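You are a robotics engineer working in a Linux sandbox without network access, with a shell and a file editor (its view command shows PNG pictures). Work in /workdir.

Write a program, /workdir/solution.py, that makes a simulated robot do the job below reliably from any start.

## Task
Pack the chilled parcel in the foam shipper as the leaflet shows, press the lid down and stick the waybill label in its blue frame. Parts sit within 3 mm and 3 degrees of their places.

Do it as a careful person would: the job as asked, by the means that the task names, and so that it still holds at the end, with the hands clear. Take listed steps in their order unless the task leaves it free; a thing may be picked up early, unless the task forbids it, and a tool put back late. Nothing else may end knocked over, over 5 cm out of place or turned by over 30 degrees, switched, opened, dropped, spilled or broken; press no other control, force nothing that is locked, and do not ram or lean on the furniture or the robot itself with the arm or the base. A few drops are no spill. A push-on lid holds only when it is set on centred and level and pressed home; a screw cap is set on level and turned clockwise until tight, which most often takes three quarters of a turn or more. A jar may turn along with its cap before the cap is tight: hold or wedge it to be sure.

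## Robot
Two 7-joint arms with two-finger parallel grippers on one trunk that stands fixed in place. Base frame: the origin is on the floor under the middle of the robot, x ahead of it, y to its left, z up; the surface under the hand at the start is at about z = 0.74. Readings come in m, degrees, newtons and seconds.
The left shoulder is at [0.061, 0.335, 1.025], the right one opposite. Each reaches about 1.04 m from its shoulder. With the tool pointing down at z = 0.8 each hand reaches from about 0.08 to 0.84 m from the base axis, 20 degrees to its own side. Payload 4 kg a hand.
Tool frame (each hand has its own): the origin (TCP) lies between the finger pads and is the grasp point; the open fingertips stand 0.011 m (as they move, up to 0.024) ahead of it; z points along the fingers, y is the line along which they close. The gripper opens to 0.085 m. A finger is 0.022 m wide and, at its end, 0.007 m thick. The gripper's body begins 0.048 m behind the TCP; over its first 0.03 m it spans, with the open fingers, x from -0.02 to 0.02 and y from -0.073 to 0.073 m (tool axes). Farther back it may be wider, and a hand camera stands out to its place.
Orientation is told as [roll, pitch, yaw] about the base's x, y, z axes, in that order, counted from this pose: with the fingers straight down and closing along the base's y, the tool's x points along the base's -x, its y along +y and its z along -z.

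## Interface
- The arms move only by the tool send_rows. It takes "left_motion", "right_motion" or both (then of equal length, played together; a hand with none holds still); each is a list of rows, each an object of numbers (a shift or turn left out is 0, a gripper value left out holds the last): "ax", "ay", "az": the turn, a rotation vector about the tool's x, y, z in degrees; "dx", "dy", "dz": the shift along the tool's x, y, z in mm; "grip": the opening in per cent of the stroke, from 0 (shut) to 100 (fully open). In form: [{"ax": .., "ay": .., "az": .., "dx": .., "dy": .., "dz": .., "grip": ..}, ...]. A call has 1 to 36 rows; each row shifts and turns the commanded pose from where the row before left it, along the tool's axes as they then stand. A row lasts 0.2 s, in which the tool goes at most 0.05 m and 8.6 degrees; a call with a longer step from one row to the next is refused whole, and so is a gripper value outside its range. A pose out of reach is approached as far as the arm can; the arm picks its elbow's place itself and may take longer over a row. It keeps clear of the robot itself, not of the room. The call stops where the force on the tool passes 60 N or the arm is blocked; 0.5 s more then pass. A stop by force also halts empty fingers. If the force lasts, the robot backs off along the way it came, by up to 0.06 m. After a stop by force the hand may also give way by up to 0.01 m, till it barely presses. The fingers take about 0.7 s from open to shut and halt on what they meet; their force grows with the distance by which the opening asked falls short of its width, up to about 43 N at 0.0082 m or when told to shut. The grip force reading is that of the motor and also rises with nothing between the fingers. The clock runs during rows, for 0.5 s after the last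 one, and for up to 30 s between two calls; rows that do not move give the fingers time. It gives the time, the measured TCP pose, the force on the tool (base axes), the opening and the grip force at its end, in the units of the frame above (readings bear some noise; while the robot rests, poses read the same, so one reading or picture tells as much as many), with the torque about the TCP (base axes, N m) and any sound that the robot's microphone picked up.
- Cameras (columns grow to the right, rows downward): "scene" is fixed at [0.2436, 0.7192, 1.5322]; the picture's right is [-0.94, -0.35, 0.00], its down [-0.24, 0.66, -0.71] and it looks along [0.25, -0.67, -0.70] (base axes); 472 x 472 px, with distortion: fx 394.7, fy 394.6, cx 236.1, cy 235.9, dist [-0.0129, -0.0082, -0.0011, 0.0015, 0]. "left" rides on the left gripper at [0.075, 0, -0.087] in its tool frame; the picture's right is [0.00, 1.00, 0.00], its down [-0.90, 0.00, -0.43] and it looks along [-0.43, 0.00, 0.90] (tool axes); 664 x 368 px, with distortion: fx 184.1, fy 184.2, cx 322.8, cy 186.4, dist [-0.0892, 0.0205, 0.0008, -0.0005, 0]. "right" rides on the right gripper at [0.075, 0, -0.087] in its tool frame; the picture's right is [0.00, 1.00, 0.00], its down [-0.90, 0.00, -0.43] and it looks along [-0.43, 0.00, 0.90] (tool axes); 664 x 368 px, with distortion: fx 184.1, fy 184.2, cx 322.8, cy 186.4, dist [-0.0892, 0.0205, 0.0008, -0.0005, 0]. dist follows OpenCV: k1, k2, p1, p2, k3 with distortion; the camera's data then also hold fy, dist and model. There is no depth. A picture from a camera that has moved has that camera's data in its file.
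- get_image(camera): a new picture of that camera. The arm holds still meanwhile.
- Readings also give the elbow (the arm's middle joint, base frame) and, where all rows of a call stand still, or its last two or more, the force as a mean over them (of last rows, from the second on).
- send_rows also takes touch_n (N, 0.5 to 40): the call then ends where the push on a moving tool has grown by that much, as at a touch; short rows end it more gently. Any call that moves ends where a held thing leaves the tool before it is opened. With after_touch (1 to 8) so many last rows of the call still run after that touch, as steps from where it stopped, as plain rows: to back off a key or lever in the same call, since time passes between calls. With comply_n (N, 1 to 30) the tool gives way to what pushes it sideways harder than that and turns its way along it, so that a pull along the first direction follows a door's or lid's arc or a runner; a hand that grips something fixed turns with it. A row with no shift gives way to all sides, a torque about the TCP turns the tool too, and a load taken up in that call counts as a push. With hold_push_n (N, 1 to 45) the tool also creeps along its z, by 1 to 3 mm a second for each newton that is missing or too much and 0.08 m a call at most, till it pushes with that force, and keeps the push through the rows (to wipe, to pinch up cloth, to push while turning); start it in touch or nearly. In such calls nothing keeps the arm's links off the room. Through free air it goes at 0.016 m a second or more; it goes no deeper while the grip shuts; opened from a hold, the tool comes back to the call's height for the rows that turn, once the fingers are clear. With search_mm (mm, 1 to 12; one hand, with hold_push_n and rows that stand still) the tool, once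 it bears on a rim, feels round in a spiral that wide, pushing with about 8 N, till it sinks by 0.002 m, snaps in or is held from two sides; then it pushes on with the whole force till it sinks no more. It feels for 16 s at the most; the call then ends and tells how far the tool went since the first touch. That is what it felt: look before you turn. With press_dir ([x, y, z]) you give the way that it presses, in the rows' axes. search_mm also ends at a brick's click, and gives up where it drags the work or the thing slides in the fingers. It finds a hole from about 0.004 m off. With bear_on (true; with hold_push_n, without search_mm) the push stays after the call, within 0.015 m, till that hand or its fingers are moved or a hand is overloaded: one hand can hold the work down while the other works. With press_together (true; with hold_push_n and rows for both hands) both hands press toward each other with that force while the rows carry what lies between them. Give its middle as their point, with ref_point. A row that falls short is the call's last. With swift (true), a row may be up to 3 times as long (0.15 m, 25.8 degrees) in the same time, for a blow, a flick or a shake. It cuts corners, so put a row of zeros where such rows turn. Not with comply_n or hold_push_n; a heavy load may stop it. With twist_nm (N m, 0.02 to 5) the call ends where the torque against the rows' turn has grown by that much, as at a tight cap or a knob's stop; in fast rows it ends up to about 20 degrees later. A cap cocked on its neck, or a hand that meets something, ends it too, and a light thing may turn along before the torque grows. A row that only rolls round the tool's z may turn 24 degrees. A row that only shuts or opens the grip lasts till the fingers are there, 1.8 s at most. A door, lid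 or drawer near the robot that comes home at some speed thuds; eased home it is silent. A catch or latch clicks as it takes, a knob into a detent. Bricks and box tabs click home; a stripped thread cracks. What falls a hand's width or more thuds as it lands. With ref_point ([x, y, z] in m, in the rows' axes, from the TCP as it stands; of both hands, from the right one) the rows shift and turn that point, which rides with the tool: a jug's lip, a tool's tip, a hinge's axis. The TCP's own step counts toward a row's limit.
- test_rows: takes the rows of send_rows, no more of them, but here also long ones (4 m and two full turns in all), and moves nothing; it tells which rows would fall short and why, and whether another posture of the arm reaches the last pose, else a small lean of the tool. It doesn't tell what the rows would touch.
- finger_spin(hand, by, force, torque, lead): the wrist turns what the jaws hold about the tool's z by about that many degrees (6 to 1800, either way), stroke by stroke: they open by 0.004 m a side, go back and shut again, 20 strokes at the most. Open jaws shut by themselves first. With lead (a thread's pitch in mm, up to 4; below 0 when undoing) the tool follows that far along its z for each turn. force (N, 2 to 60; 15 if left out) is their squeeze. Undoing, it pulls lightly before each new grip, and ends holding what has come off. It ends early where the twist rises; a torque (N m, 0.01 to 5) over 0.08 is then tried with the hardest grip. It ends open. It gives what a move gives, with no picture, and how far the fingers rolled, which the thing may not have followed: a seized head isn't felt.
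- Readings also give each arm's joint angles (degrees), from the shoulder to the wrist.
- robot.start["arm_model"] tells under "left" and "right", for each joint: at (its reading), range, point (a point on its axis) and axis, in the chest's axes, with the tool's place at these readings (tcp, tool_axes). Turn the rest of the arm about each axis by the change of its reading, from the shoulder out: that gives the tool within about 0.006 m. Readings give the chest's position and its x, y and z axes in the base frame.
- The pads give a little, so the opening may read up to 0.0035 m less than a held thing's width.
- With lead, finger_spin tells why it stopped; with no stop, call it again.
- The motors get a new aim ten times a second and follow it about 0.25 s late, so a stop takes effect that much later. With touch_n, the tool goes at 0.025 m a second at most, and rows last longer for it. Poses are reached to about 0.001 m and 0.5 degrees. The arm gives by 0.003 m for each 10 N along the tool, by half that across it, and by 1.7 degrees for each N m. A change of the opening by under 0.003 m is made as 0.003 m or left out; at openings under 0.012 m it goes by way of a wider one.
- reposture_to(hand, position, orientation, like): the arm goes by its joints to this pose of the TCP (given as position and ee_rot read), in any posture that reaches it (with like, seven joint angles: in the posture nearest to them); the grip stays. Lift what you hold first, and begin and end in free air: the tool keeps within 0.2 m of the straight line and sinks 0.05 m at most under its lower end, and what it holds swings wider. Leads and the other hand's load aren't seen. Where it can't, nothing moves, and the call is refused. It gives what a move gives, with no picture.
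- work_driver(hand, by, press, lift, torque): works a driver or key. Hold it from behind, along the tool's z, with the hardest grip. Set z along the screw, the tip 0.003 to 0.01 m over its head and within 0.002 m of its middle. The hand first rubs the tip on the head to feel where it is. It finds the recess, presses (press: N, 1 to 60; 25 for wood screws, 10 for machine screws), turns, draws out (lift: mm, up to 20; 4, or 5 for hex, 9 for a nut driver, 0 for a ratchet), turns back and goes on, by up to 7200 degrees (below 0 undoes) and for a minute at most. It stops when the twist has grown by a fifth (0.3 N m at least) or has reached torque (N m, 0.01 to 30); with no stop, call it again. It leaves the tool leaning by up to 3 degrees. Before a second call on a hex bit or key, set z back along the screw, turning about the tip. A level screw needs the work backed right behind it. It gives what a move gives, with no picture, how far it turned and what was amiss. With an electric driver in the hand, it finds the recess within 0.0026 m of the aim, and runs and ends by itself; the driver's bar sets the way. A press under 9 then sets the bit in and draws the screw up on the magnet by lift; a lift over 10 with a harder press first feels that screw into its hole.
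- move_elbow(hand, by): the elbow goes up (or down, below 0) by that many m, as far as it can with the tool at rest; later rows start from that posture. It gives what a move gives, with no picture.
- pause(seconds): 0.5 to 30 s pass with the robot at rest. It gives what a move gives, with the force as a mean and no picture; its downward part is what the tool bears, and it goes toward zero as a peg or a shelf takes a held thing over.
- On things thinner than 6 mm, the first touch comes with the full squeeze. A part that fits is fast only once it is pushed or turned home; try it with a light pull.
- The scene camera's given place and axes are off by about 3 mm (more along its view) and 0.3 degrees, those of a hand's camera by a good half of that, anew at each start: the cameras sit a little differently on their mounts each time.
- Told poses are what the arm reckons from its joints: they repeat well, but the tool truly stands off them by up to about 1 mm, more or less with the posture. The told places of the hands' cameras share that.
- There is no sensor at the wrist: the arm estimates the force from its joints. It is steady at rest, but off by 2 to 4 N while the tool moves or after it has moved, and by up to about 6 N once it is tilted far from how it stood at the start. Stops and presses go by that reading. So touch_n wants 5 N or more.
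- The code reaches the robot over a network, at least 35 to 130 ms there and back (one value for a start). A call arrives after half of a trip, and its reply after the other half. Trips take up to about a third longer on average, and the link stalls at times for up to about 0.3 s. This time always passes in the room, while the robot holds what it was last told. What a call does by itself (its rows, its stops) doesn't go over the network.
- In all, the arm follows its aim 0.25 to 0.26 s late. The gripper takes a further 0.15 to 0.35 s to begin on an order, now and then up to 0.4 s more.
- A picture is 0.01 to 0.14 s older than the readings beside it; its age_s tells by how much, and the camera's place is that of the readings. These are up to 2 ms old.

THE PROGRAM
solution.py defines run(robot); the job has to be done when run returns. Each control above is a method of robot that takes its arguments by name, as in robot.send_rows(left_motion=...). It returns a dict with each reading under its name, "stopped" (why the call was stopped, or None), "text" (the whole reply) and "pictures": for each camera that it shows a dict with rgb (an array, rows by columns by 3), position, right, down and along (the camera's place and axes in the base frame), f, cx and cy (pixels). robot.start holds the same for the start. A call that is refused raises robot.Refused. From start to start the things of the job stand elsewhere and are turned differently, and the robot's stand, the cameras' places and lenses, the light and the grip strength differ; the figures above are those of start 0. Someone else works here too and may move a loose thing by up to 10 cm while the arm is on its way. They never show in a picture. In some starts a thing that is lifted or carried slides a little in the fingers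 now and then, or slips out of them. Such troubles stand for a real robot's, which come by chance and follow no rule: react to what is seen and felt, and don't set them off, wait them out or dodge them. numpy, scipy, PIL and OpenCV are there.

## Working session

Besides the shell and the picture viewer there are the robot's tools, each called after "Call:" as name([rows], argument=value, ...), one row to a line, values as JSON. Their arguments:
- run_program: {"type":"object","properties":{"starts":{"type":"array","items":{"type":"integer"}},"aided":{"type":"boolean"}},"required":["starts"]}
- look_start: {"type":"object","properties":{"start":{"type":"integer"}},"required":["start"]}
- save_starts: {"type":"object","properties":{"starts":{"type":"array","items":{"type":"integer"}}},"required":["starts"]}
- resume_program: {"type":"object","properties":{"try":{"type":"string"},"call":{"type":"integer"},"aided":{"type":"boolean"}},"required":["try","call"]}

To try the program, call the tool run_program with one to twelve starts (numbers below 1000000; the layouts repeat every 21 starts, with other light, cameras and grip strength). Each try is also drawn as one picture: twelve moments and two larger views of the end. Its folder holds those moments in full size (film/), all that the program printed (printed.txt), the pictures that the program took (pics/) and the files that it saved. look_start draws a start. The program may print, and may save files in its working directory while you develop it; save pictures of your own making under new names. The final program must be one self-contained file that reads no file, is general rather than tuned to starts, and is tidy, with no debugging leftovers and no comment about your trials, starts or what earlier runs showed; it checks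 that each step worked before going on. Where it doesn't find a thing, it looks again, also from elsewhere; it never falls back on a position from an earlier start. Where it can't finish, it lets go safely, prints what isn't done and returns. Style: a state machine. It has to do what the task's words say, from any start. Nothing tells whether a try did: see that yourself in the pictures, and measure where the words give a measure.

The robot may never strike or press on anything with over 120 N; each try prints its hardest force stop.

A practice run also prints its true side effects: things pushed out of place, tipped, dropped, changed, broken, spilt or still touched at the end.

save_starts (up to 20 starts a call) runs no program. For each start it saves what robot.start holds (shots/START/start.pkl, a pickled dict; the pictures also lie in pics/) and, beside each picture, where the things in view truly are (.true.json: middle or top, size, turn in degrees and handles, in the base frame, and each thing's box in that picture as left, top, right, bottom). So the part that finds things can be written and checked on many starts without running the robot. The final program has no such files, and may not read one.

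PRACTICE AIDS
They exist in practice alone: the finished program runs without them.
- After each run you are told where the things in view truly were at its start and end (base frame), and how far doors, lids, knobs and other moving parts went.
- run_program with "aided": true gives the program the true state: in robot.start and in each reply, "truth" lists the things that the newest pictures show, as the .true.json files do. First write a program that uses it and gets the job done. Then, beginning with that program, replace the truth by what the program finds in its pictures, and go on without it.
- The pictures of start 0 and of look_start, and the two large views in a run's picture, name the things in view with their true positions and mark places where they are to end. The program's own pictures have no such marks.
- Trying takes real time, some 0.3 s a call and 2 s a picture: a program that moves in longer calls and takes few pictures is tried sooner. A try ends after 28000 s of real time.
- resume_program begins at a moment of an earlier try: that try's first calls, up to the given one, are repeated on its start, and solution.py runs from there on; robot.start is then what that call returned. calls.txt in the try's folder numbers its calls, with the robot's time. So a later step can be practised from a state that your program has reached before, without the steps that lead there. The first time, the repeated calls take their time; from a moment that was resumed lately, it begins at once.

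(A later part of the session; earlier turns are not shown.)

Call:
run_program(starts=[0,1,5,6,8,12,13,14], aided=true)

```text
start 0: the program ran to its end; ended at 4 s after 7 calls; force stops 0; side effects: none; picture: runs/007_start0/film.png
truly, at the start (base frame, m): foam shipper middle [0.571, -0.093, 0.771], turned -91.0 degrees; long divider middle [0.763, -0.07, 0.767], turned -90.0 degrees; short divider middle [0.725, -0.07, 0.767], turned -90.0 degrees; short divider middle [0.687, -0.07, 0.767], turned -90.0 degrees; chilli sauce bottle middle [0.387, -0.196, 0.779], turned 24.0 degrees; honey bottle middle [0.439, -0.112, 0.779], turned 86.0 degrees; chilli sauce bottle middle [0.592, -0.333, 0.779], turned -156.0 degrees; chilli sauce bottle middle [0.525, -0.457, 0.779], turned -10.0 degrees; honey bottle middle [0.638, -0.454, 0.779], turned 58.0 degrees; chilli sauce bottle middle [0.37, -0.359, 0.779], turned 145.0 degrees; ice brick middle [0.799, 0.25, 0.774], turned 16.0 degrees; ice brick middle [0.568, 0.326, 0.774], turned -56.0 degrees; ice brick middle [0.422, 0.388, 0.774], turned -174.0 degrees; ice brick middle [0.88, 0.264, 0.774], turned 146.0 degrees; foam lid middle [0.575, 0.169, 0.777], turned -1.0 degrees; waybill label middle [0.731, -0.323, 0.815], turned -104.0 degrees
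truly, at the end (base frame, m): foam shipper middle [0.571, -0.093, 0.771], turned -91.0 degrees; long divider middle [0.763, -0.07, 0.767], turned -90.0 degrees; short divider middle [0.725, -0.07, 0.767], turned -90.0 degrees; short divider middle [0.687, -0.07, 0.767], turned -90.0 degrees; chilli sauce bottle middle [0.387, -0.196, 0.779], turned 24.0 degrees; honey bottle middle [0.439, -0.112, 0.779], turned 86.0 degrees; chilli sauce bottle middle [0.592, -0.333, 0.779], turned -156.0 degrees; chilli sauce bottle middle [0.525, -0.457, 0.779], turned -10.0 degrees; honey bottle middle [0.638, -0.454, 0.779], turned 58.0 degrees; chilli sauce bottle middle [0.37, -0.359, 0.779], turned 145.0 degrees; ice brick middle [0.799, 0.25, 0.774], turned 16.0 degrees; ice brick middle [0.568, 0.326, 0.774], turned -56.0 degrees; ice brick middle [0.422, 0.388, 0.774], turned -174.0 degrees; ice brick middle [0.88, 0.264, 0.774], turned 146.0 degrees; foam lid middle [0.575, 0.169, 0.777], turned -1.0 degrees; waybill label middle [0.731, -0.323, 0.815], turned -104.0 degrees
t2.3 both left [0.5508, 0.137, 1.0138] err [ -9.2 -43.  -16.2] 38.4 F [0.9, 2.8, -0.4] T [-0.38, 0.16, -0.12] w 0.0851 0.1 q [14, 32, -12, 69, 7, 79, 102]  ['right hand out of reach, approached as far as the arm can: row 8 (row 8: joint 6, 7 at its end (1 is at the shoulder); short by 0.017 m and 7.0 degrees)']
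t2.3 both right [0.5573, -0.3082, 1.0169] err [  -2.7 -108.2  -13.1] 45.4 F [-1.0, 0.6, 0.1] T [0.0, -0.19, -0.08] w 0.0851 0.0 q [39, 67, 115, 78, -70, 117, -175]  ['right hand out of reach, approached as far as the arm can: row 8 (row 8: joint 6, 7 at its end (1 is at the shoulder); short by 0.017 m and 7.0 degrees)']
t3.3 both left [0.5719, 0.1644, 1.0134] err [  11.9 -255.6  -16.6] 38.6 F [0.8, 1.4, 0.0] T [-0.22, 0.06, 0.02] w 0.0851 0.2 q [11, 34, -12, 67, 7, 80, 106]  ['right hand out of reach, approached as far as the arm can: row 1 (row 1: joint 6, 7 at its end (1 is at the shoulder); short by 0.012 m and 0.0 degrees)']
t3.3 both right [0.5724, -0.3256, 1.0159] err [ 12.4 124.4 -14.1] 45.5 F [-2.1, 1.4, 0.3] T [-0.15, -0.3, -0.02] w 0.0851 0.1 q [36, 67, 114, 75, -72, 117, -175]  ['right hand out of reach, approached as far as the arm can: row 1 (row 1: joint 6, 7 at its end (1 is at the shoulder); short by 0.012 m and 0.0 degrees)']

start 1: the program ran to its end; ended at 6 s after 7 calls; force stops 0; side effects: none; picture: runs/007_start1/film.png
truly, at the start (base frame, m): foam shipper middle [0.441, -0.019, 0.771], turned 179.0 degrees; long divider middle [0.763, 0.03, 0.767], turned -90.0 degrees; short divider middle [0.725, 0.03, 0.767], turned -90.0 degrees; short divider middle [0.687, 0.03, 0.767], turned -90.0 degrees; chilli sauce bottle middle [0.439, -0.174, 0.779], turned -140.0 degrees; honey bottle middle [0.658, -0.117, 0.779], turned -2.0 degrees; chilli sauce bottle middle [0.584, -0.163, 0.779], turned -13.0 degrees; chilli sauce bottle middle [0.767, -0.371, 0.779], turned -164.0 degrees; honey bottle middle [0.44, -0.34, 0.779], turned -113.0 degrees; chilli sauce bottle middle [0.528, -0.249, 0.779], turned -150.0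 degrees; ice brick middle [0.665, 0.395, 0.774], turned -122.0 degrees; ice brick middle [0.877, 0.392, 0.774], turned -53.0 degrees; ice brick middle [0.593, 0.279, 0.774], turned -31.0 degrees; ice brick middle [0.49, 0.157, 0.774], turned -156.0 degrees; foam lid middle [0.399, 0.346, 0.777], turned 25.0 degrees; waybill label middle [0.716, -0.232, 0.815], turned -94.0 degrees
truly, at the end (base frame, m): foam shipper middle [0.441, -0.019, 0.771], turned 179.0 degrees; long divider middle [0.763, 0.03, 0.767], turned -90.0 degrees; short divider middle [0.725, 0.03, 0.767], turned -90.0 degrees; short divider middle [0.687, 0.03, 0.767], turned -90.0 degrees; chilli sauce bottle middle [0.439, -0.174, 0.779], turned -140.0 degrees; honey bottle middle [0.658, -0.117, 0.779], turned -2.0 degrees; chilli sauce bottle middle [0.584, -0.163, 0.779], turned -13.0 degrees; chilli sauce bottle middle [0.767, -0.371, 0.779], turned -164.0 degrees; honey bottle middle [0.44, -0.34, 0.779], turned -113.0 degrees; chilli sauce bottle middle [0.528, -0.249, 0.779], turned -150.0 degrees; ice brick middle [0.665, 0.395, 0.774], turned -122.0 degrees; ice brick middle [0.877, 0.392, 0.774], turned -53.0 degrees; ice brick middle [0.593, 0.279, 0.774], turned -31.0 degrees; ice brick middle [0.49, 0.157, 0.774], turned -156.0 degrees; foam lid middle [0.399, 0.346, 0.777], turned 25.0 degrees; waybill label middle [0.716, -0.232, 0.815], turned -94.0 degrees
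t3.4 both left [0.5599, 0.1799, 1.0292] err [-0.1 -0.1 -0.8] 0.3 F [1.6, -2.1, -1.1] T [0.26, 0.44, 0.03] w 0.0851 0.0 q [4, 32, -23, 68, 12, 82, 64]  
t3.4 both right [0.5599, -0.2001, 1.0293] err [-0.1 -0.1 -0.7] 0.3 F [1.2, 1.3, -2.5] T [-0.43, 0.21, -0.06] w 0.0851 0.1 q [-8, 36, -44, 69, 24, 84, 58]  
t5.6 both left [0.5598, 0.4203, 1.0292] err [-0.2  0.3 -0.8] 0.3 F [0.8, -1.2, -2.1] T [0.11, 0.17, 0.14] w 0.0851 0.1 q [-22, 30, -21, 71, 10, 81, 92]  
t5.6 both right [0.5595, -0.4507, 1.0298] err [-0.5 -0.7 -0.2] 0.2 F [-1.1, 1.4, -0.1] T [-0.25, -0.3, 0.05] w 0.0851 0.1 q [-37, 36, -44, 70, 24, 84, 86]

start 5: the program ran to its end; ended at 6 s after 7 calls; force stops 0; side effects: none; picture: runs/007_start5/film.png
truly, at the start (base frame, m): foam shipper middle [0.539, -0.027, 0.771], turned -95.0 degrees; long divider middle [0.763, -0.02, 0.767], turned -90.0 degrees; short divider middle [0.725, -0.02, 0.767], turned -90.0 degrees; short divider middle [0.687, -0.02, 0.767], turned -90.0 degrees; chilli sauce bottle middle [0.53, -0.254, 0.779], turned -171.0 degrees; honey bottle middle [0.381, -0.045, 0.779], turned 51.0 degrees; chilli sauce bottle middle [0.696, -0.179, 0.779], turned 72.0 degrees; chilli sauce bottle middle [0.419, -0.22, 0.779], turned 85.0 degrees; honey bottle middle [0.475, -0.345, 0.779], turned -64.0 degrees; chilli sauce bottle middle [0.572, -0.337, 0.779], turned 145.0 degrees; ice brick middle [0.566, 0.359, 0.774], turned -4.0 degrees; ice brick middle [0.518, 0.388, 0.774], turned 166.0 degrees; ice brick middle [0.797, 0.378, 0.774], turned -60.0 degrees; ice brick middle [0.663, 0.412, 0.774], turned -3.0 degrees; foam lid middle [0.594, 0.226, 0.777], turned 2.0 degrees; waybill label middle [0.711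, -0.316, 0.815], turned -105.0 degrees
truly, at the end (base frame, m): foam shipper middle [0.539, -0.027, 0.771], turned -95.0 degrees; long divider middle [0.763, -0.02, 0.767], turned -90.0 degrees; short divider middle [0.725, -0.02, 0.767], turned -90.0 degrees; short divider middle [0.687, -0.02, 0.767], turned -90.0 degrees; chilli sauce bottle middle [0.53, -0.254, 0.779], turned -171.0 degrees; chilli sauce bottle middle [0.696, -0.179, 0.779], turned 72.0 degrees; chilli sauce bottle middle [0.419, -0.22, 0.779], turned 85.0 degrees; honey bottle middle [0.475, -0.345, 0.779], turned -64.0 degrees; chilli sauce bottle middle [0.572, -0.337, 0.779], turned 145.0 degrees; ice brick middle [0.566, 0.359, 0.774], turned -4.0 degrees; ice brick middle [0.518, 0.388, 0.774], turned 166.0 degrees; ice brick middle [0.797, 0.378, 0.774], turned -60.0 degrees; ice brick middle [0.663, 0.412, 0.774], turned -3.0 degrees; foam lid middle [0.594, 0.226, 0.777], turned 2.0 degrees; waybill label middle [0.711, -0.316, 0.815], turned -105.0 degrees; roll cover middle [0.66, -0.545, 0.785], turned -90.0 degrees
t3.4 both left [0.5603, 0.1802, 1.029] err [ 0.3  0.2 -1. ] 0.4 F [1.0, -0.1, 0.0] T [-0.2, 0.02, 0.05] w 0.0853 0.1 q [12, 31, -8, 68, 4, 81, 70]  
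t3.4 both right [0.56, -0.2, 1.0299] err [ 0.   0.  -0.1] 0.0 F [0.6, 0.0, -0.9] T [0.03, -0.08, -0.1] w 0.0853 0.1 q [-7, 35, -40, 69, 22, 84, 59]  
t5.6 both left [0.5601, 0.4198, 1.0284] err [ 0.1 -0.2 -1.6] 0.5 F [0.0, -1.3, 0.1] T [0.11, -0.15, -0.02] w 0.0853 0.0 q [-14, 29, -6, 72, 3, 80, 98]  
t5.6 both right [0.5595, -0.4502, 1.0295] err [-0.5 -0.2 -0.5] 0.2 F [-0.1, 1.4, -0.4] T [-0.16, 0.0, -0.15] w 0.0853 0.1 q [-35, 35, -40, 70, 22, 83, 88]

start 6: the program ran to its end; ended at 4 s after 7 calls; force stops 0; side effects: none; picture: runs/007_start6/film.png
truly, at the start (base frame, m): foam shipper middle [0.619, -0.153, 0.771], turned -87.0 degrees; long divider middle [0.813, -0.12, 0.767], turned -90.0 degrees; short divider middle [0.775, -0.12, 0.767], turned -90.0 degrees; short divider middle [0.737, -0.12, 0.767], turned -90.0 degrees; chilli sauce bottle middle [0.399, -0.287, 0.779], turned 169.0 degrees; honey bottle middle [0.464, -0.171, 0.779], turned -19.0 degrees; chilli sauce bottle middle [0.658, -0.412, 0.779], turned 99.0 degrees; chilli sauce bottle middle [0.543, -0.43, 0.779], turned -73.0 degrees; honey bottle middle [0.828, -0.491, 0.779], turned -152.0 degrees; chilli sauce bottle middle [0.361, -0.428, 0.779], turned -17.0 degrees; ice brick middle [0.866, 0.241, 0.774], turned -117.0 degrees; ice brick middle [0.67, 0.291, 0.774], turned -37.0 degrees; ice brick middle [0.743, 0.261, 0.774], turned -73.0 degrees; ice brick middle [0.472, 0.239, 0.774], turned 10.0 degrees; foam lid middle [0.675, 0.131, 0.777], turned 0.0 degrees; waybill label middle [0.777, -0.366, 0.815], turned -84.0 degrees
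truly, at the end (base frame, m): foam shipper middle [0.619, -0.153, 0.771], turned -87.0 degrees; long divider middle [0.813, -0.12, 0.767], turned -90.0 degrees; short divider middle [0.775, -0.12, 0.767], turned -90.0 degrees; short divider middle [0.737, -0.12, 0.767], turned -90.0 degrees; chilli sauce bottle middle [0.399, -0.287, 0.779], turned 169.0 degrees; honey bottle middle [0.464, -0.171, 0.779], turned -19.0 degrees; chilli sauce bottle middle [0.658, -0.412, 0.779], turned 99.0 degrees; chilli sauce bottle middle [0.543, -0.43, 0.779], turned -73.0 degrees; honey bottle middle [0.828, -0.491, 0.779], turned -152.0 degrees; chilli sauce bottle middle [0.361, -0.428, 0.779], turned -17.0 degrees; ice brick middle [0.866, 0.241, 0.774], turned -117.0 degrees; ice brick middle [0.67, 0.291, 0.774], turned -37.0 degrees; ice brick middle [0.743, 0.261, 0.774], turned -73.0 degrees; ice brick middle [0.472, 0.239, 0.774], turned 10.0 degrees; foam lid middle [0.675, 0.131, 0.777], turned 0.0 degrees; waybill label middle [0.777, -0.366, 0.815], turned -84.0 degrees
t2.4 both left [0.4812, 0.1118, 1.0366] err [-78.8 -68.2   6.6] 38.6 F [0.4, 0.5, 1.0] T [-0.07, 0.01, -0.13] w 0.0851 0.0 q [31, 23, 6, 78, -2, 78, 104]  ['right hand out of reach, approached as far as the arm can: row 8 (row 8: joint 6, 7 at its end (1 is at the shoulder); short by 0.011 m and 4.0 degrees)']
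t2.4 both right [0.5171, -0.3023, 1.048] err [ -42.9 -102.3   18. ] 42.8 F [-0.3, -1.7, -0.7] T [-0.01, -0.02, -0.3] w 0.0851 0.1 q [44, 62, 117, 82, -62, 118, -175]  ['right hand out of reach, approached as far as the arm can: row 8 (row 8: joint 6, 7 at its end (1 is at the shoulder); short by 0.011 m and 4.0 degrees)']
t3.5 both left [0.5241, 0.1647, 1.037] err [ -35.9 -255.3    7. ] 38.7 F [0.4, -0.3, 0.4] T [0.13, -0.01, -0.05] w 0.0851 0.1 q [24, 26, 7, 75, -3, 80, 112]  ['right hand out of reach, approached as far as the arm can: row 2 (row 2: joint 6, 7 at its end (1 is at the shoulder); short by 0.024 m and 0.0 degrees)']
t3.5 both right [0.5477, -0.3385, 1.0474] err [-12.3 111.5  17.4] 42.9 F [-0.4, 1.1, -0.2] T [-0.35, 0.03, -0.07] w 0.0851 0.1 q [36, 62, 114, 76, -66, 118, -175]  ['right hand out of reach, approached as far as the arm can: row 2 (row 2: joint 6, 7 at its end (1 is at the shoulder); short by 0.024 m and 0.0 degrees)']

start 8: the program ran to its end; ended at 4 s after 7 calls; force stops 0; side effects: none; picture: runs/007_start8/film.png
truly, at the start (base frame, m): foam shipper middle [0.396, -0.175, 0.771], turned -155.0 degrees; long divider middle [0.763, -0.17, 0.767], turned -90.0 degrees; short divider middle [0.725, -0.17, 0.767], turned -90.0 degrees; short divider middle [0.687, -0.17, 0.767], turned -90.0 degrees; chilli sauce bottle middle [0.652, -0.31, 0.779], turned 106.0 degrees; honey bottle middle [0.629, -0.234, 0.779], turned 3.0 degrees; chilli sauce bottle middle [0.623, -0.573, 0.779], turned 5.0 degrees; chilli sauce bottle middle [0.275, -0.512, 0.779], turned -51.0 degrees; honey bottle middle [0.479, -0.366, 0.779], turned 171.0 degrees; chilli sauce bottle middle [0.558, -0.474, 0.779], turned -10.0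 degrees; ice brick middle [0.526, 0.278, 0.774], turned 143.0 degrees; ice brick middle [0.311, 0.149, 0.774], turned 74.0 degrees; ice brick middle [0.706, 0.259, 0.774], turned -171.0 degrees; ice brick middle [0.582, 0.198, 0.774], turned -81.0 degrees; foam lid middle [0.608, 0.068, 0.777], turned -4.0 degrees; waybill label middle [0.705, -0.433, 0.815], turned -122.0 degrees
truly, at the end (base frame, m): foam shipper middle [0.396, -0.175, 0.771], turned -155.0 degrees; long divider middle [0.763, -0.17, 0.767], turned -90.0 degrees; short divider middle [0.725, -0.17, 0.767], turned -90.0 degrees; short divider middle [0.687, -0.17, 0.767], turned -90.0 degrees; chilli sauce bottle middle [0.652, -0.31, 0.779], turned 106.0 degrees; honey bottle middle [0.629, -0.234, 0.779], turned 3.0 degrees; chilli sauce bottle middle [0.623, -0.573, 0.779], turned 5.0 degrees; chilli sauce bottle middle [0.275, -0.512, 0.779], turned -51.0 degrees; honey bottle middle [0.479, -0.366, 0.779], turned 171.0 degrees; chilli sauce bottle middle [0.558, -0.474, 0.779], turned -10.0 degrees; ice brick middle [0.526, 0.278, 0.774], turned 143.0 degrees; ice brick middle [0.311, 0.149, 0.774], turned 74.0 degrees; ice brick middle [0.706, 0.259, 0.774], turned -171.0 degrees; ice brick middle [0.582, 0.198, 0.774], turned -81.0 degrees; foam lid middle [0.608, 0.068, 0.777], turned -4.0 degrees; waybill label middle [0.705, -0.433, 0.815], turned -122.0 degrees
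t2.8 both left [0.4942, 0.1185, 1.024] err [-65.8 -61.5  -6. ] 32.2 F [-0.5, 0.8, 1.0] T [-0.09, -0.03, 0.08] w 0.0853 0.1 q [31, 25, 8, 79, -3, 77, 99]  ['right hand out of reach, approached as far as the arm can: row 9 (row 9: joint 6, 7 at its end (1 is at the shoulder); short by 0.027 m and 7.0 degrees)']
t2.8 both right [0.5512, -0.355, 1.0173] err [  -8.8 -155.   -12.7] 39.1 F [-0.6, -1.2, 0.9] T [-0.06, -0.06, 0.22] w 0.0853 0.1 q [34, 67, 116, 80, -69, 117, -175]  ['right hand out of reach, approached as far as the arm can: row 9 (row 9: joint 6, 7 at its end (1 is at the shoulder); short by 0.027 m and 7.0 degrees)']
t3.7 both left [0.5134, 0.1476, 1.0242] err [ -46.6 -272.4   -5.8] 32.4 F [-0.7, 1.3, 0.2] T [-0.25, -0.09, -0.01] w 0.0853 0.0 q [27, 26, 8, 78, -4, 77, 104]  ['right hand out of reach, approached as far as the arm can: row 1 (row 1: joint 6, 7 at its end (1 is at the shoulder); short by 0.012 m and 0.0 degrees)']
t3.7 both right [0.5645, -0.3753, 1.0169] err [  4.5  74.7 -13.1] 39.1 F [0.2, -0.2, 0.2] T [-0.18, -0.09, 0.19] w 0.0853 0.2 q [30, 67, 115, 76, -71, 118, -175]  ['right hand out of reach, approached as far as the arm can: row 1 (row 1: joint 6, 7 at its end (1 is at the shoulder); short by 0.012 m and 0.0 degrees)']

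start 12: the program ran to its end; ended at 6 s after 7 calls; force stops 0; side effects: none; picture: runs/007_start12/film.png
truly, at the start (base frame, m): foam shipper middle [0.504, 0.023, 0.771], turned -13.0 degrees; long divider middle [0.763, 0.03, 0.767], turned -90.0 degrees; short divider middle [0.725, 0.03, 0.767], turned -90.0 degrees; short divider middle [0.687, 0.03, 0.767], turned -90.0 degrees; chilli sauce bottle middle [0.487, -0.173, 0.779], turned 53.0 degrees; honey bottle middle [0.639, -0.15, 0.779], turned -58.0 degrees; chilli sauce bottle middle [0.615, -0.244, 0.779], turned -16.0 degrees; chilli sauce bottle middle [0.56, -0.375, 0.779], turned -68.0 degrees; honey bottle middle [0.361, -0.192, 0.779], turned -28.0 degrees; chilli sauce bottle middle [0.53, -0.288, 0.779], turned 61.0 degrees; ice brick middle [0.444, 0.28, 0.774], turned -101.0 degrees; ice brick middle [0.617, 0.421, 0.774], turned 168.0 degrees; ice brick middle [0.318, 0.375, 0.774], turned 149.0 degrees; ice brick middle [0.472, 0.212, 0.774], turned 53.0 degrees; foam lid middle [0.791, 0.478, 0.777], turned 81.0 degrees; waybill label middle [0.785, -0.251, 0.815], turned -105.0 degrees
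truly, at the end (base frame, m): foam shipper middle [0.504, 0.023, 0.771], turned -13.0 degrees; long divider middle [0.763, 0.03, 0.767], turned -90.0 degrees; short divider middle [0.725, 0.03, 0.767], turned -90.0 degrees; short divider middle [0.687, 0.03, 0.767], turned -90.0 degrees; chilli sauce bottle middle [0.487, -0.173, 0.779], turned 53.0 degrees; honey bottle middle [0.639, -0.15, 0.779], turned -58.0 degrees; chilli sauce bottle middle [0.615, -0.244, 0.779], turned -16.0 degrees; chilli sauce bottle middle [0.56, -0.375, 0.779], turned -68.0 degrees; honey bottle middle [0.361, -0.192, 0.779], turned -28.0 degrees; chilli sauce bottle middle [0.53, -0.288, 0.779], turned 61.0 degrees; ice brick middle [0.444, 0.28, 0.774], turned -101.0 degrees; ice brick middle [0.617, 0.421, 0.774], turned 168.0 degrees; ice brick middle [0.318, 0.375, 0.774], turned 149.0 degrees; ice brick middle [0.472, 0.212, 0.774], turned 53.0 degrees; foam lid middle [0.791, 0.478, 0.777], turned 81.0 degrees; waybill label middle [0.785, -0.251, 0.815], turned -105.0 degrees
t3.4 both left [0.5603, 0.1806, 1.03] err [0.3 0.6 0. ] 0.3 F [-1.4, -0.5, -1.9] T [0.08, -0.24, 0.02] w 0.0852 0.1 q [10, 31, -11, 68, 5, 81, 69]  
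t3.4 both right [0.5598, -0.2002, 1.0306] err [-0.2 -0.2  0.6] 0.4 F [-0.7, 1.4, 0.3] T [-0.19, 0.01, -0.03] w 0.0852 0.0 q [-4, 34, -35, 69, 19, 83, 61]  
t5.5 both left [0.5593, 0.4201, 1.0298] err [-0.7  0.1 -0.2] 0.2 F [-0.3, -1.1, 0.4] T [0.34, -0.17, 0.08] w 0.0852 0.1 q [-16, 29, -8, 72, 4, 80, 97]  
t5.5 both right [0.5594, -0.4508, 1.0305] err [-0.6 -0.8  0.5] 0.2 F [0.2, -0.6, 1.6] T [0.15, 0.16, -0.13] w 0.0852 0.0 q [-33, 33, -35, 70, 19, 83, 89]

start 13: the program ran to its end; ended at 4 s after 7 calls; force stops 0; side effects: none; picture: runs/007_start13/film.png
truly, at the start (base frame, m): foam shipper middle [0.579, -0.067, 0.771], turned 85.0 degrees; long divider middle [0.763, -0.07, 0.767], turned -90.0 degrees; short divider middle [0.725, -0.07, 0.767], turned -90.0 degrees; short divider middle [0.687, -0.07, 0.767], turned -90.0 degrees; chilli sauce bottle middle [0.427, -0.178, 0.779], turned 118.0 degrees; honey bottle middle [0.295, -0.296, 0.779], turned 106.0 degrees; chilli sauce bottle middle [0.524, -0.349, 0.779], turned 13.0 degrees; chilli sauce bottle middle [0.603, -0.366, 0.779], turned 15.0 degrees; honey bottle middle [0.375, -0.505, 0.779], turned -151.0 degrees; chilli sauce bottle middle [0.619, -0.274, 0.779], turned -178.0 degrees; ice brick middle [0.759, 0.307, 0.774], turned -58.0 degrees; ice brick middle [0.87, 0.249, 0.774], turned 100.0 degrees; ice brick middle [0.683, 0.326, 0.774], turned -80.0 degrees; ice brick middle [0.596, 0.335, 0.774], turned -22.0 degrees; foam lid middle [0.573, 0.196, 0.777], turned 1.0 degrees; waybill label middle [0.723, -0.392, 0.815], turned -91.0 degrees
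truly, at the end (base frame, m): foam shipper middle [0.579, -0.067, 0.771], turned 85.0 degrees; long divider middle [0.763, -0.07, 0.767], turned -90.0 degrees; short divider middle [0.725, -0.07, 0.767], turned -90.0 degrees; short divider middle [0.687, -0.07, 0.767], turned -90.0 degrees; chilli sauce bottle middle [0.427, -0.178, 0.779], turned 118.0 degrees; honey bottle middle [0.295, -0.296, 0.779], turned 106.0 degrees; chilli sauce bottle middle [0.524, -0.349, 0.779], turned 13.0 degrees; chilli sauce bottle middle [0.603, -0.366, 0.779], turned 15.0 degrees; honey bottle middle [0.375, -0.505, 0.779], turned -151.0 degrees; chilli sauce bottle middle [0.619, -0.274, 0.779], turned -178.0 degrees; ice brick middle [0.759, 0.307, 0.774], turned -58.0 degrees; ice brick middle [0.87, 0.249, 0.774], turned 100.0 degrees; ice brick middle [0.683, 0.326, 0.774], turned -80.0 degrees; ice brick middle [0.596, 0.335, 0.774], turned -22.0 degrees; foam lid middle [0.573, 0.196, 0.777], turned 1.0 degrees; waybill label middle [0.723, -0.392, 0.815], turned -91.0 degrees
t2.2 both left [0.5481, 0.1496, 1.0254] err [-11.9 -30.4  -4.6] 38.5 F [-0.4, 1.1, -0.7] T [-0.2, -0.03, -0.07] w 0.0852 0.0 q [9, 32, -20, 69, 10, 81, 101]  ['right hand out of reach, approached as far as the arm can: row 8 (row 8: joint 6, 7 at its end (1 is at the shoulder); short by 0.013 m and 6.0 degrees)']
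t2.2 both right [0.5258, -0.2934, 1.0398] err [-34.2 -93.4   9.8] 44.2 F [-1.2, -1.3, 1.6] T [-0.1, -0.28, 0.06] w 0.0852 0.1 q [44, 64, 117, 81, -64, 118, -176]  ['right hand out of reach, approached as far as the arm can: row 8 (row 8: joint 6, 7 at its end (1 is at the shoulder); short by 0.013 m and 6.0 degrees)']
t3.3 both left [0.5904, 0.203, 1.0255] err [  30.4 -217.    -4.5] 38.7 F [0.4, 0.8, -1.7] T [-0.17, 0.0, 0.0] w 0.0852 0.1 q [3, 35, -19, 63, 11, 84, 108]  ['right hand out of reach, approached as far as the arm can: row 2 (row 2: joint 6, 7 at its end (1 is at the shoulder); short by 0.024 m and 0.0 degrees)']
t3.3 both right [0.5567, -0.3295, 1.038] err [ -3.3 120.5   8. ] 44.8 F [-1.1, -1.1, 2.3] T [0.04, -0.15, -0.03] w 0.0852 0.1 q [37, 64, 114, 76, -68, 117, -175]  ['right hand out of reach, approached as far as the arm can: row 2 (row 2: joint 6, 7 at its end (1 is at the shoulder); short by 0.024 m and 0.0 degrees)']

start 14: the program ran to its end; ended at 6 s after 7 calls; force stops 0; side effects: none; picture: runs/007_start14/film.png
truly, at the start (base frame, m): foam shipper middle [0.505, -0.103, 0.771], turned -91.0 degrees; long divider middle [0.813, -0.12, 0.767], turned -90.0 degrees; short divider middle [0.775, -0.12, 0.767], turned -90.0 degrees; short divider middle [0.737, -0.12, 0.767], turned -90.0 degrees; chilli sauce bottle middle [0.398, -0.418, 0.779], turned -79.0 degrees; honey bottle middle [0.625, -0.316, 0.779], turned -178.0 degrees; chilli sauce bottle middle [0.674, -0.22, 0.779], turned 89.0 degrees; chilli sauce bottle middle [0.831, -0.525, 0.779], turned -141.0 degrees; honey bottle middle [0.654, -0.414, 0.779], turned -18.0 degrees; chilli sauce bottle middle [0.416, -0.31, 0.779], turned 7.0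 degrees; ice brick middle [0.526, 0.354, 0.774], turned -40.0 degrees; ice brick middle [0.742, 0.287, 0.774], turned -109.0 degrees; ice brick middle [0.491, 0.219, 0.774], turned -132.0 degrees; ice brick middle [0.614, 0.292, 0.774], turned 164.0 degrees; foam lid middle [0.688, 0.155, 0.777], turned 1.0 degrees; waybill label middle [0.768, -0.39, 0.815], turned -90.0 degrees
truly, at the end (base frame, m): foam shipper middle [0.505, -0.103, 0.771], turned -91.0 degrees; long divider middle [0.813, -0.12, 0.767], turned -90.0 degrees; short divider middle [0.775, -0.12, 0.767], turned -90.0 degrees; short divider middle [0.737, -0.12, 0.767], turned -90.0 degrees; chilli sauce bottle middle [0.398, -0.418, 0.779], turned -79.0 degrees; honey bottle middle [0.625, -0.316, 0.779], turned -178.0 degrees; chilli sauce bottle middle [0.674, -0.22, 0.779], turned 89.0 degrees; chilli sauce bottle middle [0.831, -0.525, 0.779], turned -141.0 degrees; honey bottle middle [0.654, -0.414, 0.779], turned -18.0 degrees; chilli sauce bottle middle [0.416, -0.31, 0.779], turned 7.0 degrees; ice brick middle [0.526, 0.354, 0.774], turned -40.0 degrees; ice brick middle [0.742, 0.287, 0.774], turned -109.0 degrees; ice brick middle [0.491, 0.219, 0.774], turned -132.0 degrees; ice brick middle [0.614, 0.292, 0.774], turned 164.0 degrees; foam lid middle [0.688, 0.155, 0.777], turned 1.0 degrees; waybill label middle [0.768, -0.39, 0.815], turned -90.0 degrees
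t3.4 both left [0.5603, 0.1796, 1.0298] err [ 0.3 -0.4 -0.2] 0.2 F [0.6, -0.4, -0.5] T [-0.04, 0.14, -0.1] w 0.0851 0.0 q [15, 30, -3, 69, 2, 81, 72]  
t3.4 both right [0.5604, -0.1995, 1.0303] err [0.4 0.5 0.3] 0.2 F [-1.7, -2.2, 2.2] T [0.33, -0.33, 0.18] w 0.0851 0.1 q [-12, 38, -53, 69, 30, 86, 54]  
t5.6 both left [0.5598, 0.4205, 1.0306] err [-0.2  0.5  0.6] 0.2 F [-0.9, -0.2, -0.5] T [0.1, -0.27, -0.1] w 0.0851 0.1 q [-10, 28, 1, 72, 0, 80, 101]  
t5.6 both right [0.56, -0.4505, 1.0302] err [ 0.  -0.5  0.2] 0.3 F [-1.9, -0.6, 1.8] T [0.16, -0.35, 0.1] w 0.0851 0.1 q [-41, 38, -54, 69, 30, 86, 82]
```

```bash
cd /workdir; ls runs
```

```text
002_start2
003_start2
004_start2
005_start3
006_start19
007_start0
007_start1
007_start12
007_start13
007_start14
007_start5
007_start6
007_start8
```

```bash
cd /workdir && ls -la . src dev && wc -l src/* && cat src/p00_head.py src/p05_const.py src/p10_geom.py src/p20_kin.py src/p25_hand.py
```

```text
.:
total 80
drwxr-xr-x  9 agent agent  4096 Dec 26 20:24 .
drwxr-xr-x 22 root  root   4096 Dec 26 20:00 ..
-rw-r--r--  1 agent agent  1307 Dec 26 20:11 cam.py
drwxr-xr-x  2 agent agent  4096 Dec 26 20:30 dev
-rw-r--r--  1 agent agent   933 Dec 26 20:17 kin0.py
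-rwxr-xr-x  1 agent agent    74 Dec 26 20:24 last.sh
-rw-r--r--  1 agent agent   914 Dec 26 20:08 lay.py
-rwxr-xr-x  1 agent agent   146 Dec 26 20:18 mk.sh
-rw-r--r--  1 agent agent   813 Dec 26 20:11 mont.py
drwxr-xr-x  2 agent agent  4096 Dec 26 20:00 pics
drwxr-xr-x 15 agent agent  4096 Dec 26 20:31 runs
-rw-r--r--  1 agent agent   718 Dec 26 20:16 rv.py
drwxr-xr-x 22 agent agent  4096 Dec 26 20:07 shots
-rw-r--r--  1 agent agent 12608 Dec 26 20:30 solution.py
drwxr-xr-x  2 agent agent  4096 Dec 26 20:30 src
drwxr-xr-x  3 agent agent  4096 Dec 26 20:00 start0
drwxr-xr-x  2 agent agent  4096 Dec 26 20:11 v

dev:
total 44
drwxr-xr-x 2 agent agent 4096 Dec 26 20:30 .
drwxr-xr-x 9 agent agent 4096 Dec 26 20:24 ..
-rw-r--r-- 1 agent agent 3360 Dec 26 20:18 d_arm.py
-rw-r--r-- 1 agent agent 1518 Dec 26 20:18 d_model.py
-rw-r--r-- 1 agent agent  900 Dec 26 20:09 e1.py
-rw-r--r-- 1 agent agent 2581 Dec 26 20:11 e2.py
-rw-r--r-- 1 agent agent  921 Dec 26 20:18 e3.py
-rw-r--r-- 1 agent agent 1279 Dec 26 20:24 e4.py
-rw-r--r-- 1 agent agent 1196 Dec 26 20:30 e5.py
-rw-r--r-- 1 agent agent 2632 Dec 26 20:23 meas1.py
-rw-r--r-- 1 agent agent 1950 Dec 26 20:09 xlib.py

src:
total 56
drwxr-xr-x 2 agent agent  4096 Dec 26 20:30 .
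drwxr-xr-x 9 agent agent  4096 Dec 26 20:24 ..
-rw-r--r-- 1 agent agent   244 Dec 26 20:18 p00_head.py
-rw-r--r-- 1 agent agent   638 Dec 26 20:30 p05_const.py
-rw-r--r-- 1 agent agent  2602 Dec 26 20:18 p10_geom.py
-rw-r--r-- 1 agent agent  3688 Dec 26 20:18 p20_kin.py
-rw-r--r-- 1 agent agent  1890 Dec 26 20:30 p25_hand.py
-rw-r--r-- 1 agent agent  4633 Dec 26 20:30 p30_view.py
-rw-r--r-- 1 agent agent 10419 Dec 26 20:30 p35_fit.py
-rw-r--r-- 1 agent agent  4278 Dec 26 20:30 p40_kinds.py
    8 src/p00_head.py
   13 src/p05_const.py
   87 src/p10_geom.py
   73 src/p20_kin.py
   36 src/p25_hand.py
  100 src/p30_view.py
  197 src/p35_fit.py
   89 src/p40_kinds.py
  603 total
"""Pack the chilled parcel: dividers, bottles, ice bricks, lid and waybill label."""
import cv2
import numpy as np
from scipy import ndimage
from scipy.spatial.transform import Rotation

UP = np.array([0.0, 0.0, 1.0])
HANDS = ("left", "right")

# Sizes in metres. A thing's origin is the middle of its underside, its x its long level axis.
TABLE = 0.740
SHIPPER_HALF = (0.1365, 0.078)          # outside of the shipper and of the lid
CAVITY_HALF = (0.119, 0.0605)
CROSS_WALL = 0.090                      # the walls between the bottles' bay and the brick pockets
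FLOOR, WALL_TOP, LEDGE, LIP = 0.0155, 0.042, 0.054, 0.063
LID_TOP, HANDLE_TOP = 0.056, 0.074
HANDLE_AT, HANDLE_HALF = 0.103, (0.010, 0.035)
FRAME_HALF, FRAME_LINE = (0.074, 0.055), 0.003
LABEL_HALF, LABEL_LEVEL = (0.065, 0.046), 0.075
RACK_HALF, RACK_TOP, RACK_PITCH = (0.100, 0.058), 0.005, 0.038
FULL_OPENING = 0.085


# ---------------------------------------------------------------- geometry

def unit(v):
    v = np.asarray(v, float)
    return v / np.linalg.norm(v, axis=-1, keepdims=True)


def turn(axis, degrees):
    """Rotation matrix of a turn about an axis."""
    return Rotation.from_rotvec(unit(axis) * degrees, degrees=True).as_matrix()


def turn_vector(R):
    """Rotation vector of a matrix, in degrees."""
    return Rotation.from_matrix(R).as_rotvec(degrees=True)


def heading(degrees):
    return np.array([np.cos(np.radians(degrees)), np.sin(np.radians(degrees)), 0.0])


def bearing(v):
    return float(np.degrees(np.arctan2(v[1], v[0])))


def wrap(degrees, period=360.0):
    return (degrees + period / 2) % period - period / 2


class Pose:
    """A rigid frame: its origin p and its axes, the columns of R."""

    def __init__(self, p=(0, 0, 0), R=None):
        self.p = np.array(p, float)
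        self.R = np.eye(3) if R is None else np.array(R, float)

    @staticmethod
    def flat(x, y, z, yaw):
        return Pose((x, y, z), turn(UP, yaw))

    def __matmul__(self, other):
        return Pose(self.p + self.R @ other.p, self.R @ other.R)

    def inv(self):
        return Pose(-self.R.T @ self.p, self.R.T)

    def at(self, points):
        """Own coordinates to outer ones."""
        return np.asarray(points, float) @ self.R.T + self.p

    def local(self, points):
        """Outer coordinates to own ones."""
        return (np.asarray(points, float) - self.p) @ self.R

    def moved(self, shift):
        return Pose(self.p + shift, self.R)

    def raised(self, height):
        return self.moved(UP * height)

    def at_height(self, z):
        return self.raised(z - self.p[2])

    def nudged(self, step):
        """Shifted by step[:3] and turned by step[3:] (radians) about its origin, in outer axes."""
        return Pose(self.p + step[:3], Rotation.from_rotvec(step[3:6]).as_matrix() @ self.R)

    def angle_to(self, other):
        return float(np.linalg.norm(turn_vector(self.R.T @ other.R)))

    @property
    def yaw(self):
        return bearing(self.R[:, 0])

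    @property
    def tilt(self):
        return float(np.degrees(np.arccos(np.clip(self.R[2, 2], -1, 1))))


def hand_axes(camera_side, pitch=0.0, lean=0.0):
    """Tool axes: fingers down with the camera toward the bearing camera_side, then swung toward the
    camera's side by pitch (about the closing line) and toward the tool's y by lean."""
    x = heading(camera_side)
    R = np.column_stack([x, np.cross(-UP, x), -UP])
    return R @ turn((0, 1, 0), pitch) @ turn((-1, 0, 0), lean)


# ---------------------------------------------------------------- arm kinematics

def spin_z(a):
    c, s, o = np.cos(a), np.sin(a), np.zeros_like(a)
    return np.stack([c, -s, o, s, c, o, o, o, o + 1], -1).reshape(a.shape + (3, 3))


def spin_y(a):
    c, s, o = np.cos(a), np.sin(a), np.zeros_like(a)
    return np.stack([c, o, s, o, o + 1, o, -s, o, c], -1).reshape(a.shape + (3, 3))


class Kinematics:
    """A shoulder-elbow-wrist model of one arm, taken from the arm model that the robot tells."""

    SWIVELS = np.radians(np.arange(-80.0, 81.0, 8.0))

    def __init__(self, model, chest):
        self.model, self.chest = model, chest
        self.limits = np.array(model["range"], float)
        tool, points, axes = self.forward(np.zeros(7))
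        self.shoulder = np.array([points[0][0], points[0][1], points[1][2]])
        self.upper = points[3][2] - points[1][2]
        self.fore = points[5][2] - points[3][2]
        self.hand = tool.p[2] - points[5][2]
        self.signs = np.sign(axes[:, 1] + axes[:, 2])
        self.flange = tool.R
        self.outward = np.sign(self.shoulder[1])

    def forward(self, q):
        """The tool's pose, and each joint's point and axis, at these joint angles."""
        m, link, points, axes = self.model, self.chest, [], []
        for point, axis, zero, angle in zip(m["point"], m["axis"], m["at"], q):
            points.append(link.at(point))
            axes.append(link.R @ unit(axis))
            R = turn(axis, angle - zero)
            link = link @ Pose(np.array(point) - R @ point, R)
        return link @ Pose(m["tcp"], np.array(m["tool_axes"]).T), np.array(points), np.array(axes)

    def stretch(self, pose):
        """Distance from the shoulder to the wrist."""
        return float(np.linalg.norm(pose.p - self.hand * pose.R[:, 2] - self.shoulder))

    def posture(self, pose, longest=0.722):
        """The easiest joint angles for a pose and their cost, or (None, inf) if it is out of reach."""
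        wrist = pose.p - self.hand * pose.R[:, 2] - self.shoulder
        d = np.linalg.norm(wrist)
        if not 0.275 < d < longest:
            return None, np.inf
        n = wrist / d
        top = unit(UP - n * n[2])
        side = np.cross(top, n) * self.outward
        along = (d * d + self.upper ** 2 - self.fore ** 2) / (2 * d)
        swivel = self.SWIVELS[:, None]
        elbow = n * along + np.sqrt(self.upper ** 2 - along ** 2) * (top * np.cos(swivel) + side * np.sin(swivel))
        a1, a2 = np.arctan2(elbow[:, 1], elbow[:, 0]), np.arccos(elbow[:, 2] / self.upper)
        R = spin_z(a1) @ spin_y(a2)
        fore = np.einsum("nji,nj->ni", R, (wrist - elbow) / self.fore)
        a3, a4 = np.arctan2(fore[:, 1], fore[:, 0]), np.arccos(np.clip(fore[:, 2], -1, 1))
        W = (R @ spin_z(a3) @ spin_y(a4)).transpose(0, 2, 1) @ pose.R @ self.flange.T
        a5, a6 = np.arctan2(W[:, 1, 2], W[:, 0, 2]), np.arccos(np.clip(W[:, 2, 2], -1, 1))
        a7 = np.arctan2(W[:, 2, 1], -W[:, 2, 0])
        both = [(a1, a2, a3, a4, a5, a6, a7), (a1, a2, a3, a4, a5 + np.pi, -a6, a7 + np.pi)]
        q = wrap(np.degrees(np.vstack([np.stack(a, 1) for a in both]))) * self.signs
        room = np.minimum(q - self.limits[:, 0], self.limits[:, 1] - q)
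        cost = (np.tile((np.degrees(self.SWIVELS) - 12) / 40, 2) ** 2 + (q[:, 4] / 100) ** 4 + (q[:, 6] / 140) ** 4
                + (np.clip(20 - np.abs(q[:, 5]), 0, None) / 20) ** 2
                + (np.clip(20 - room, 0, None) ** 2).sum(1) / 150 + (max(d - 0.68, 0) / 0.03) ** 2)
        cost[room.min(1) < 5] = np.inf
        best = int(np.argmin(cost))
        return (q[best], float(cost[best])) if np.isfinite(cost[best]) else (None, np.inf)


# ---------------------------------------------------------------- the hand's shape

def box_corners(x, y, z):
    return np.array([(a, b, c) for a in x for b in y for c in z], float)


def tip_ahead(opening):
    """How far the fingertips stand ahead of the TCP: they swing forward as they shut."""
    return np.sqrt(0.05715 ** 2 - (opening / 2 - 0.005) ** 2) - 0.0325


def finger_sections(opening):
    """Cross sections of one finger from its tip back to the palm, each as four corners in tool axes."""
    y, tip = opening / 2, tip_ahead(opening)
    rows = [(tip, y, y + 0.007, 0.011), (tip - 0.019, y, y + 0.010, 0.011), (tip - 0.036, y, y + 0.016, 0.014),
            (tip - 0.050, 0.6 * y, y + 0.030, 0.020), (-0.062, 0.0, 0.054 + 0.45 * y, 0.020),
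            (-0.085, 0.0, 0.054 + 0.45 * y, 0.020)]
    return [box_corners((-x, x), (inner, outer), (z,)) for z, inner, outer, x in rows]


def hand_points(opening):
    """Points over the fingers, palm, wrist and camera in tool axes, for checking the room around them."""
    s = finger_sections(opening)
    finger = np.vstack(s + [(a + b) / 2 for a, b in zip(s, s[1:])])
    finger = np.vstack([finger, finger * [0, 1, 1]])
    ring = np.array([heading(a) for a in range(0, 360, 30)])
    return np.vstack([finger, finger * [1, -1, 1]]
                     + [ring * r - UP * z for z, r in ((0.085, 0.038), (0.12, 0.044), (0.17, 0.047),
                                                       (0.22, 0.047), (0.27, 0.047), (0.32, 0.05))]
                     + [box_corners((0.058,), (-0.02, 0.02), (-0.092,)),
                        box_corners((0.092,), (-0.02, 0.02), (-0.076,)),
                        box_corners((0.106,), (-0.02, 0.02), (-0.105,)),
                        box_corners((0.085,), (-0.046, 0, 0.046), (-0.150, -0.185)),
                        box_corners((-0.062,), (-0.025, 0.025), (-0.090, -0.135))])
```

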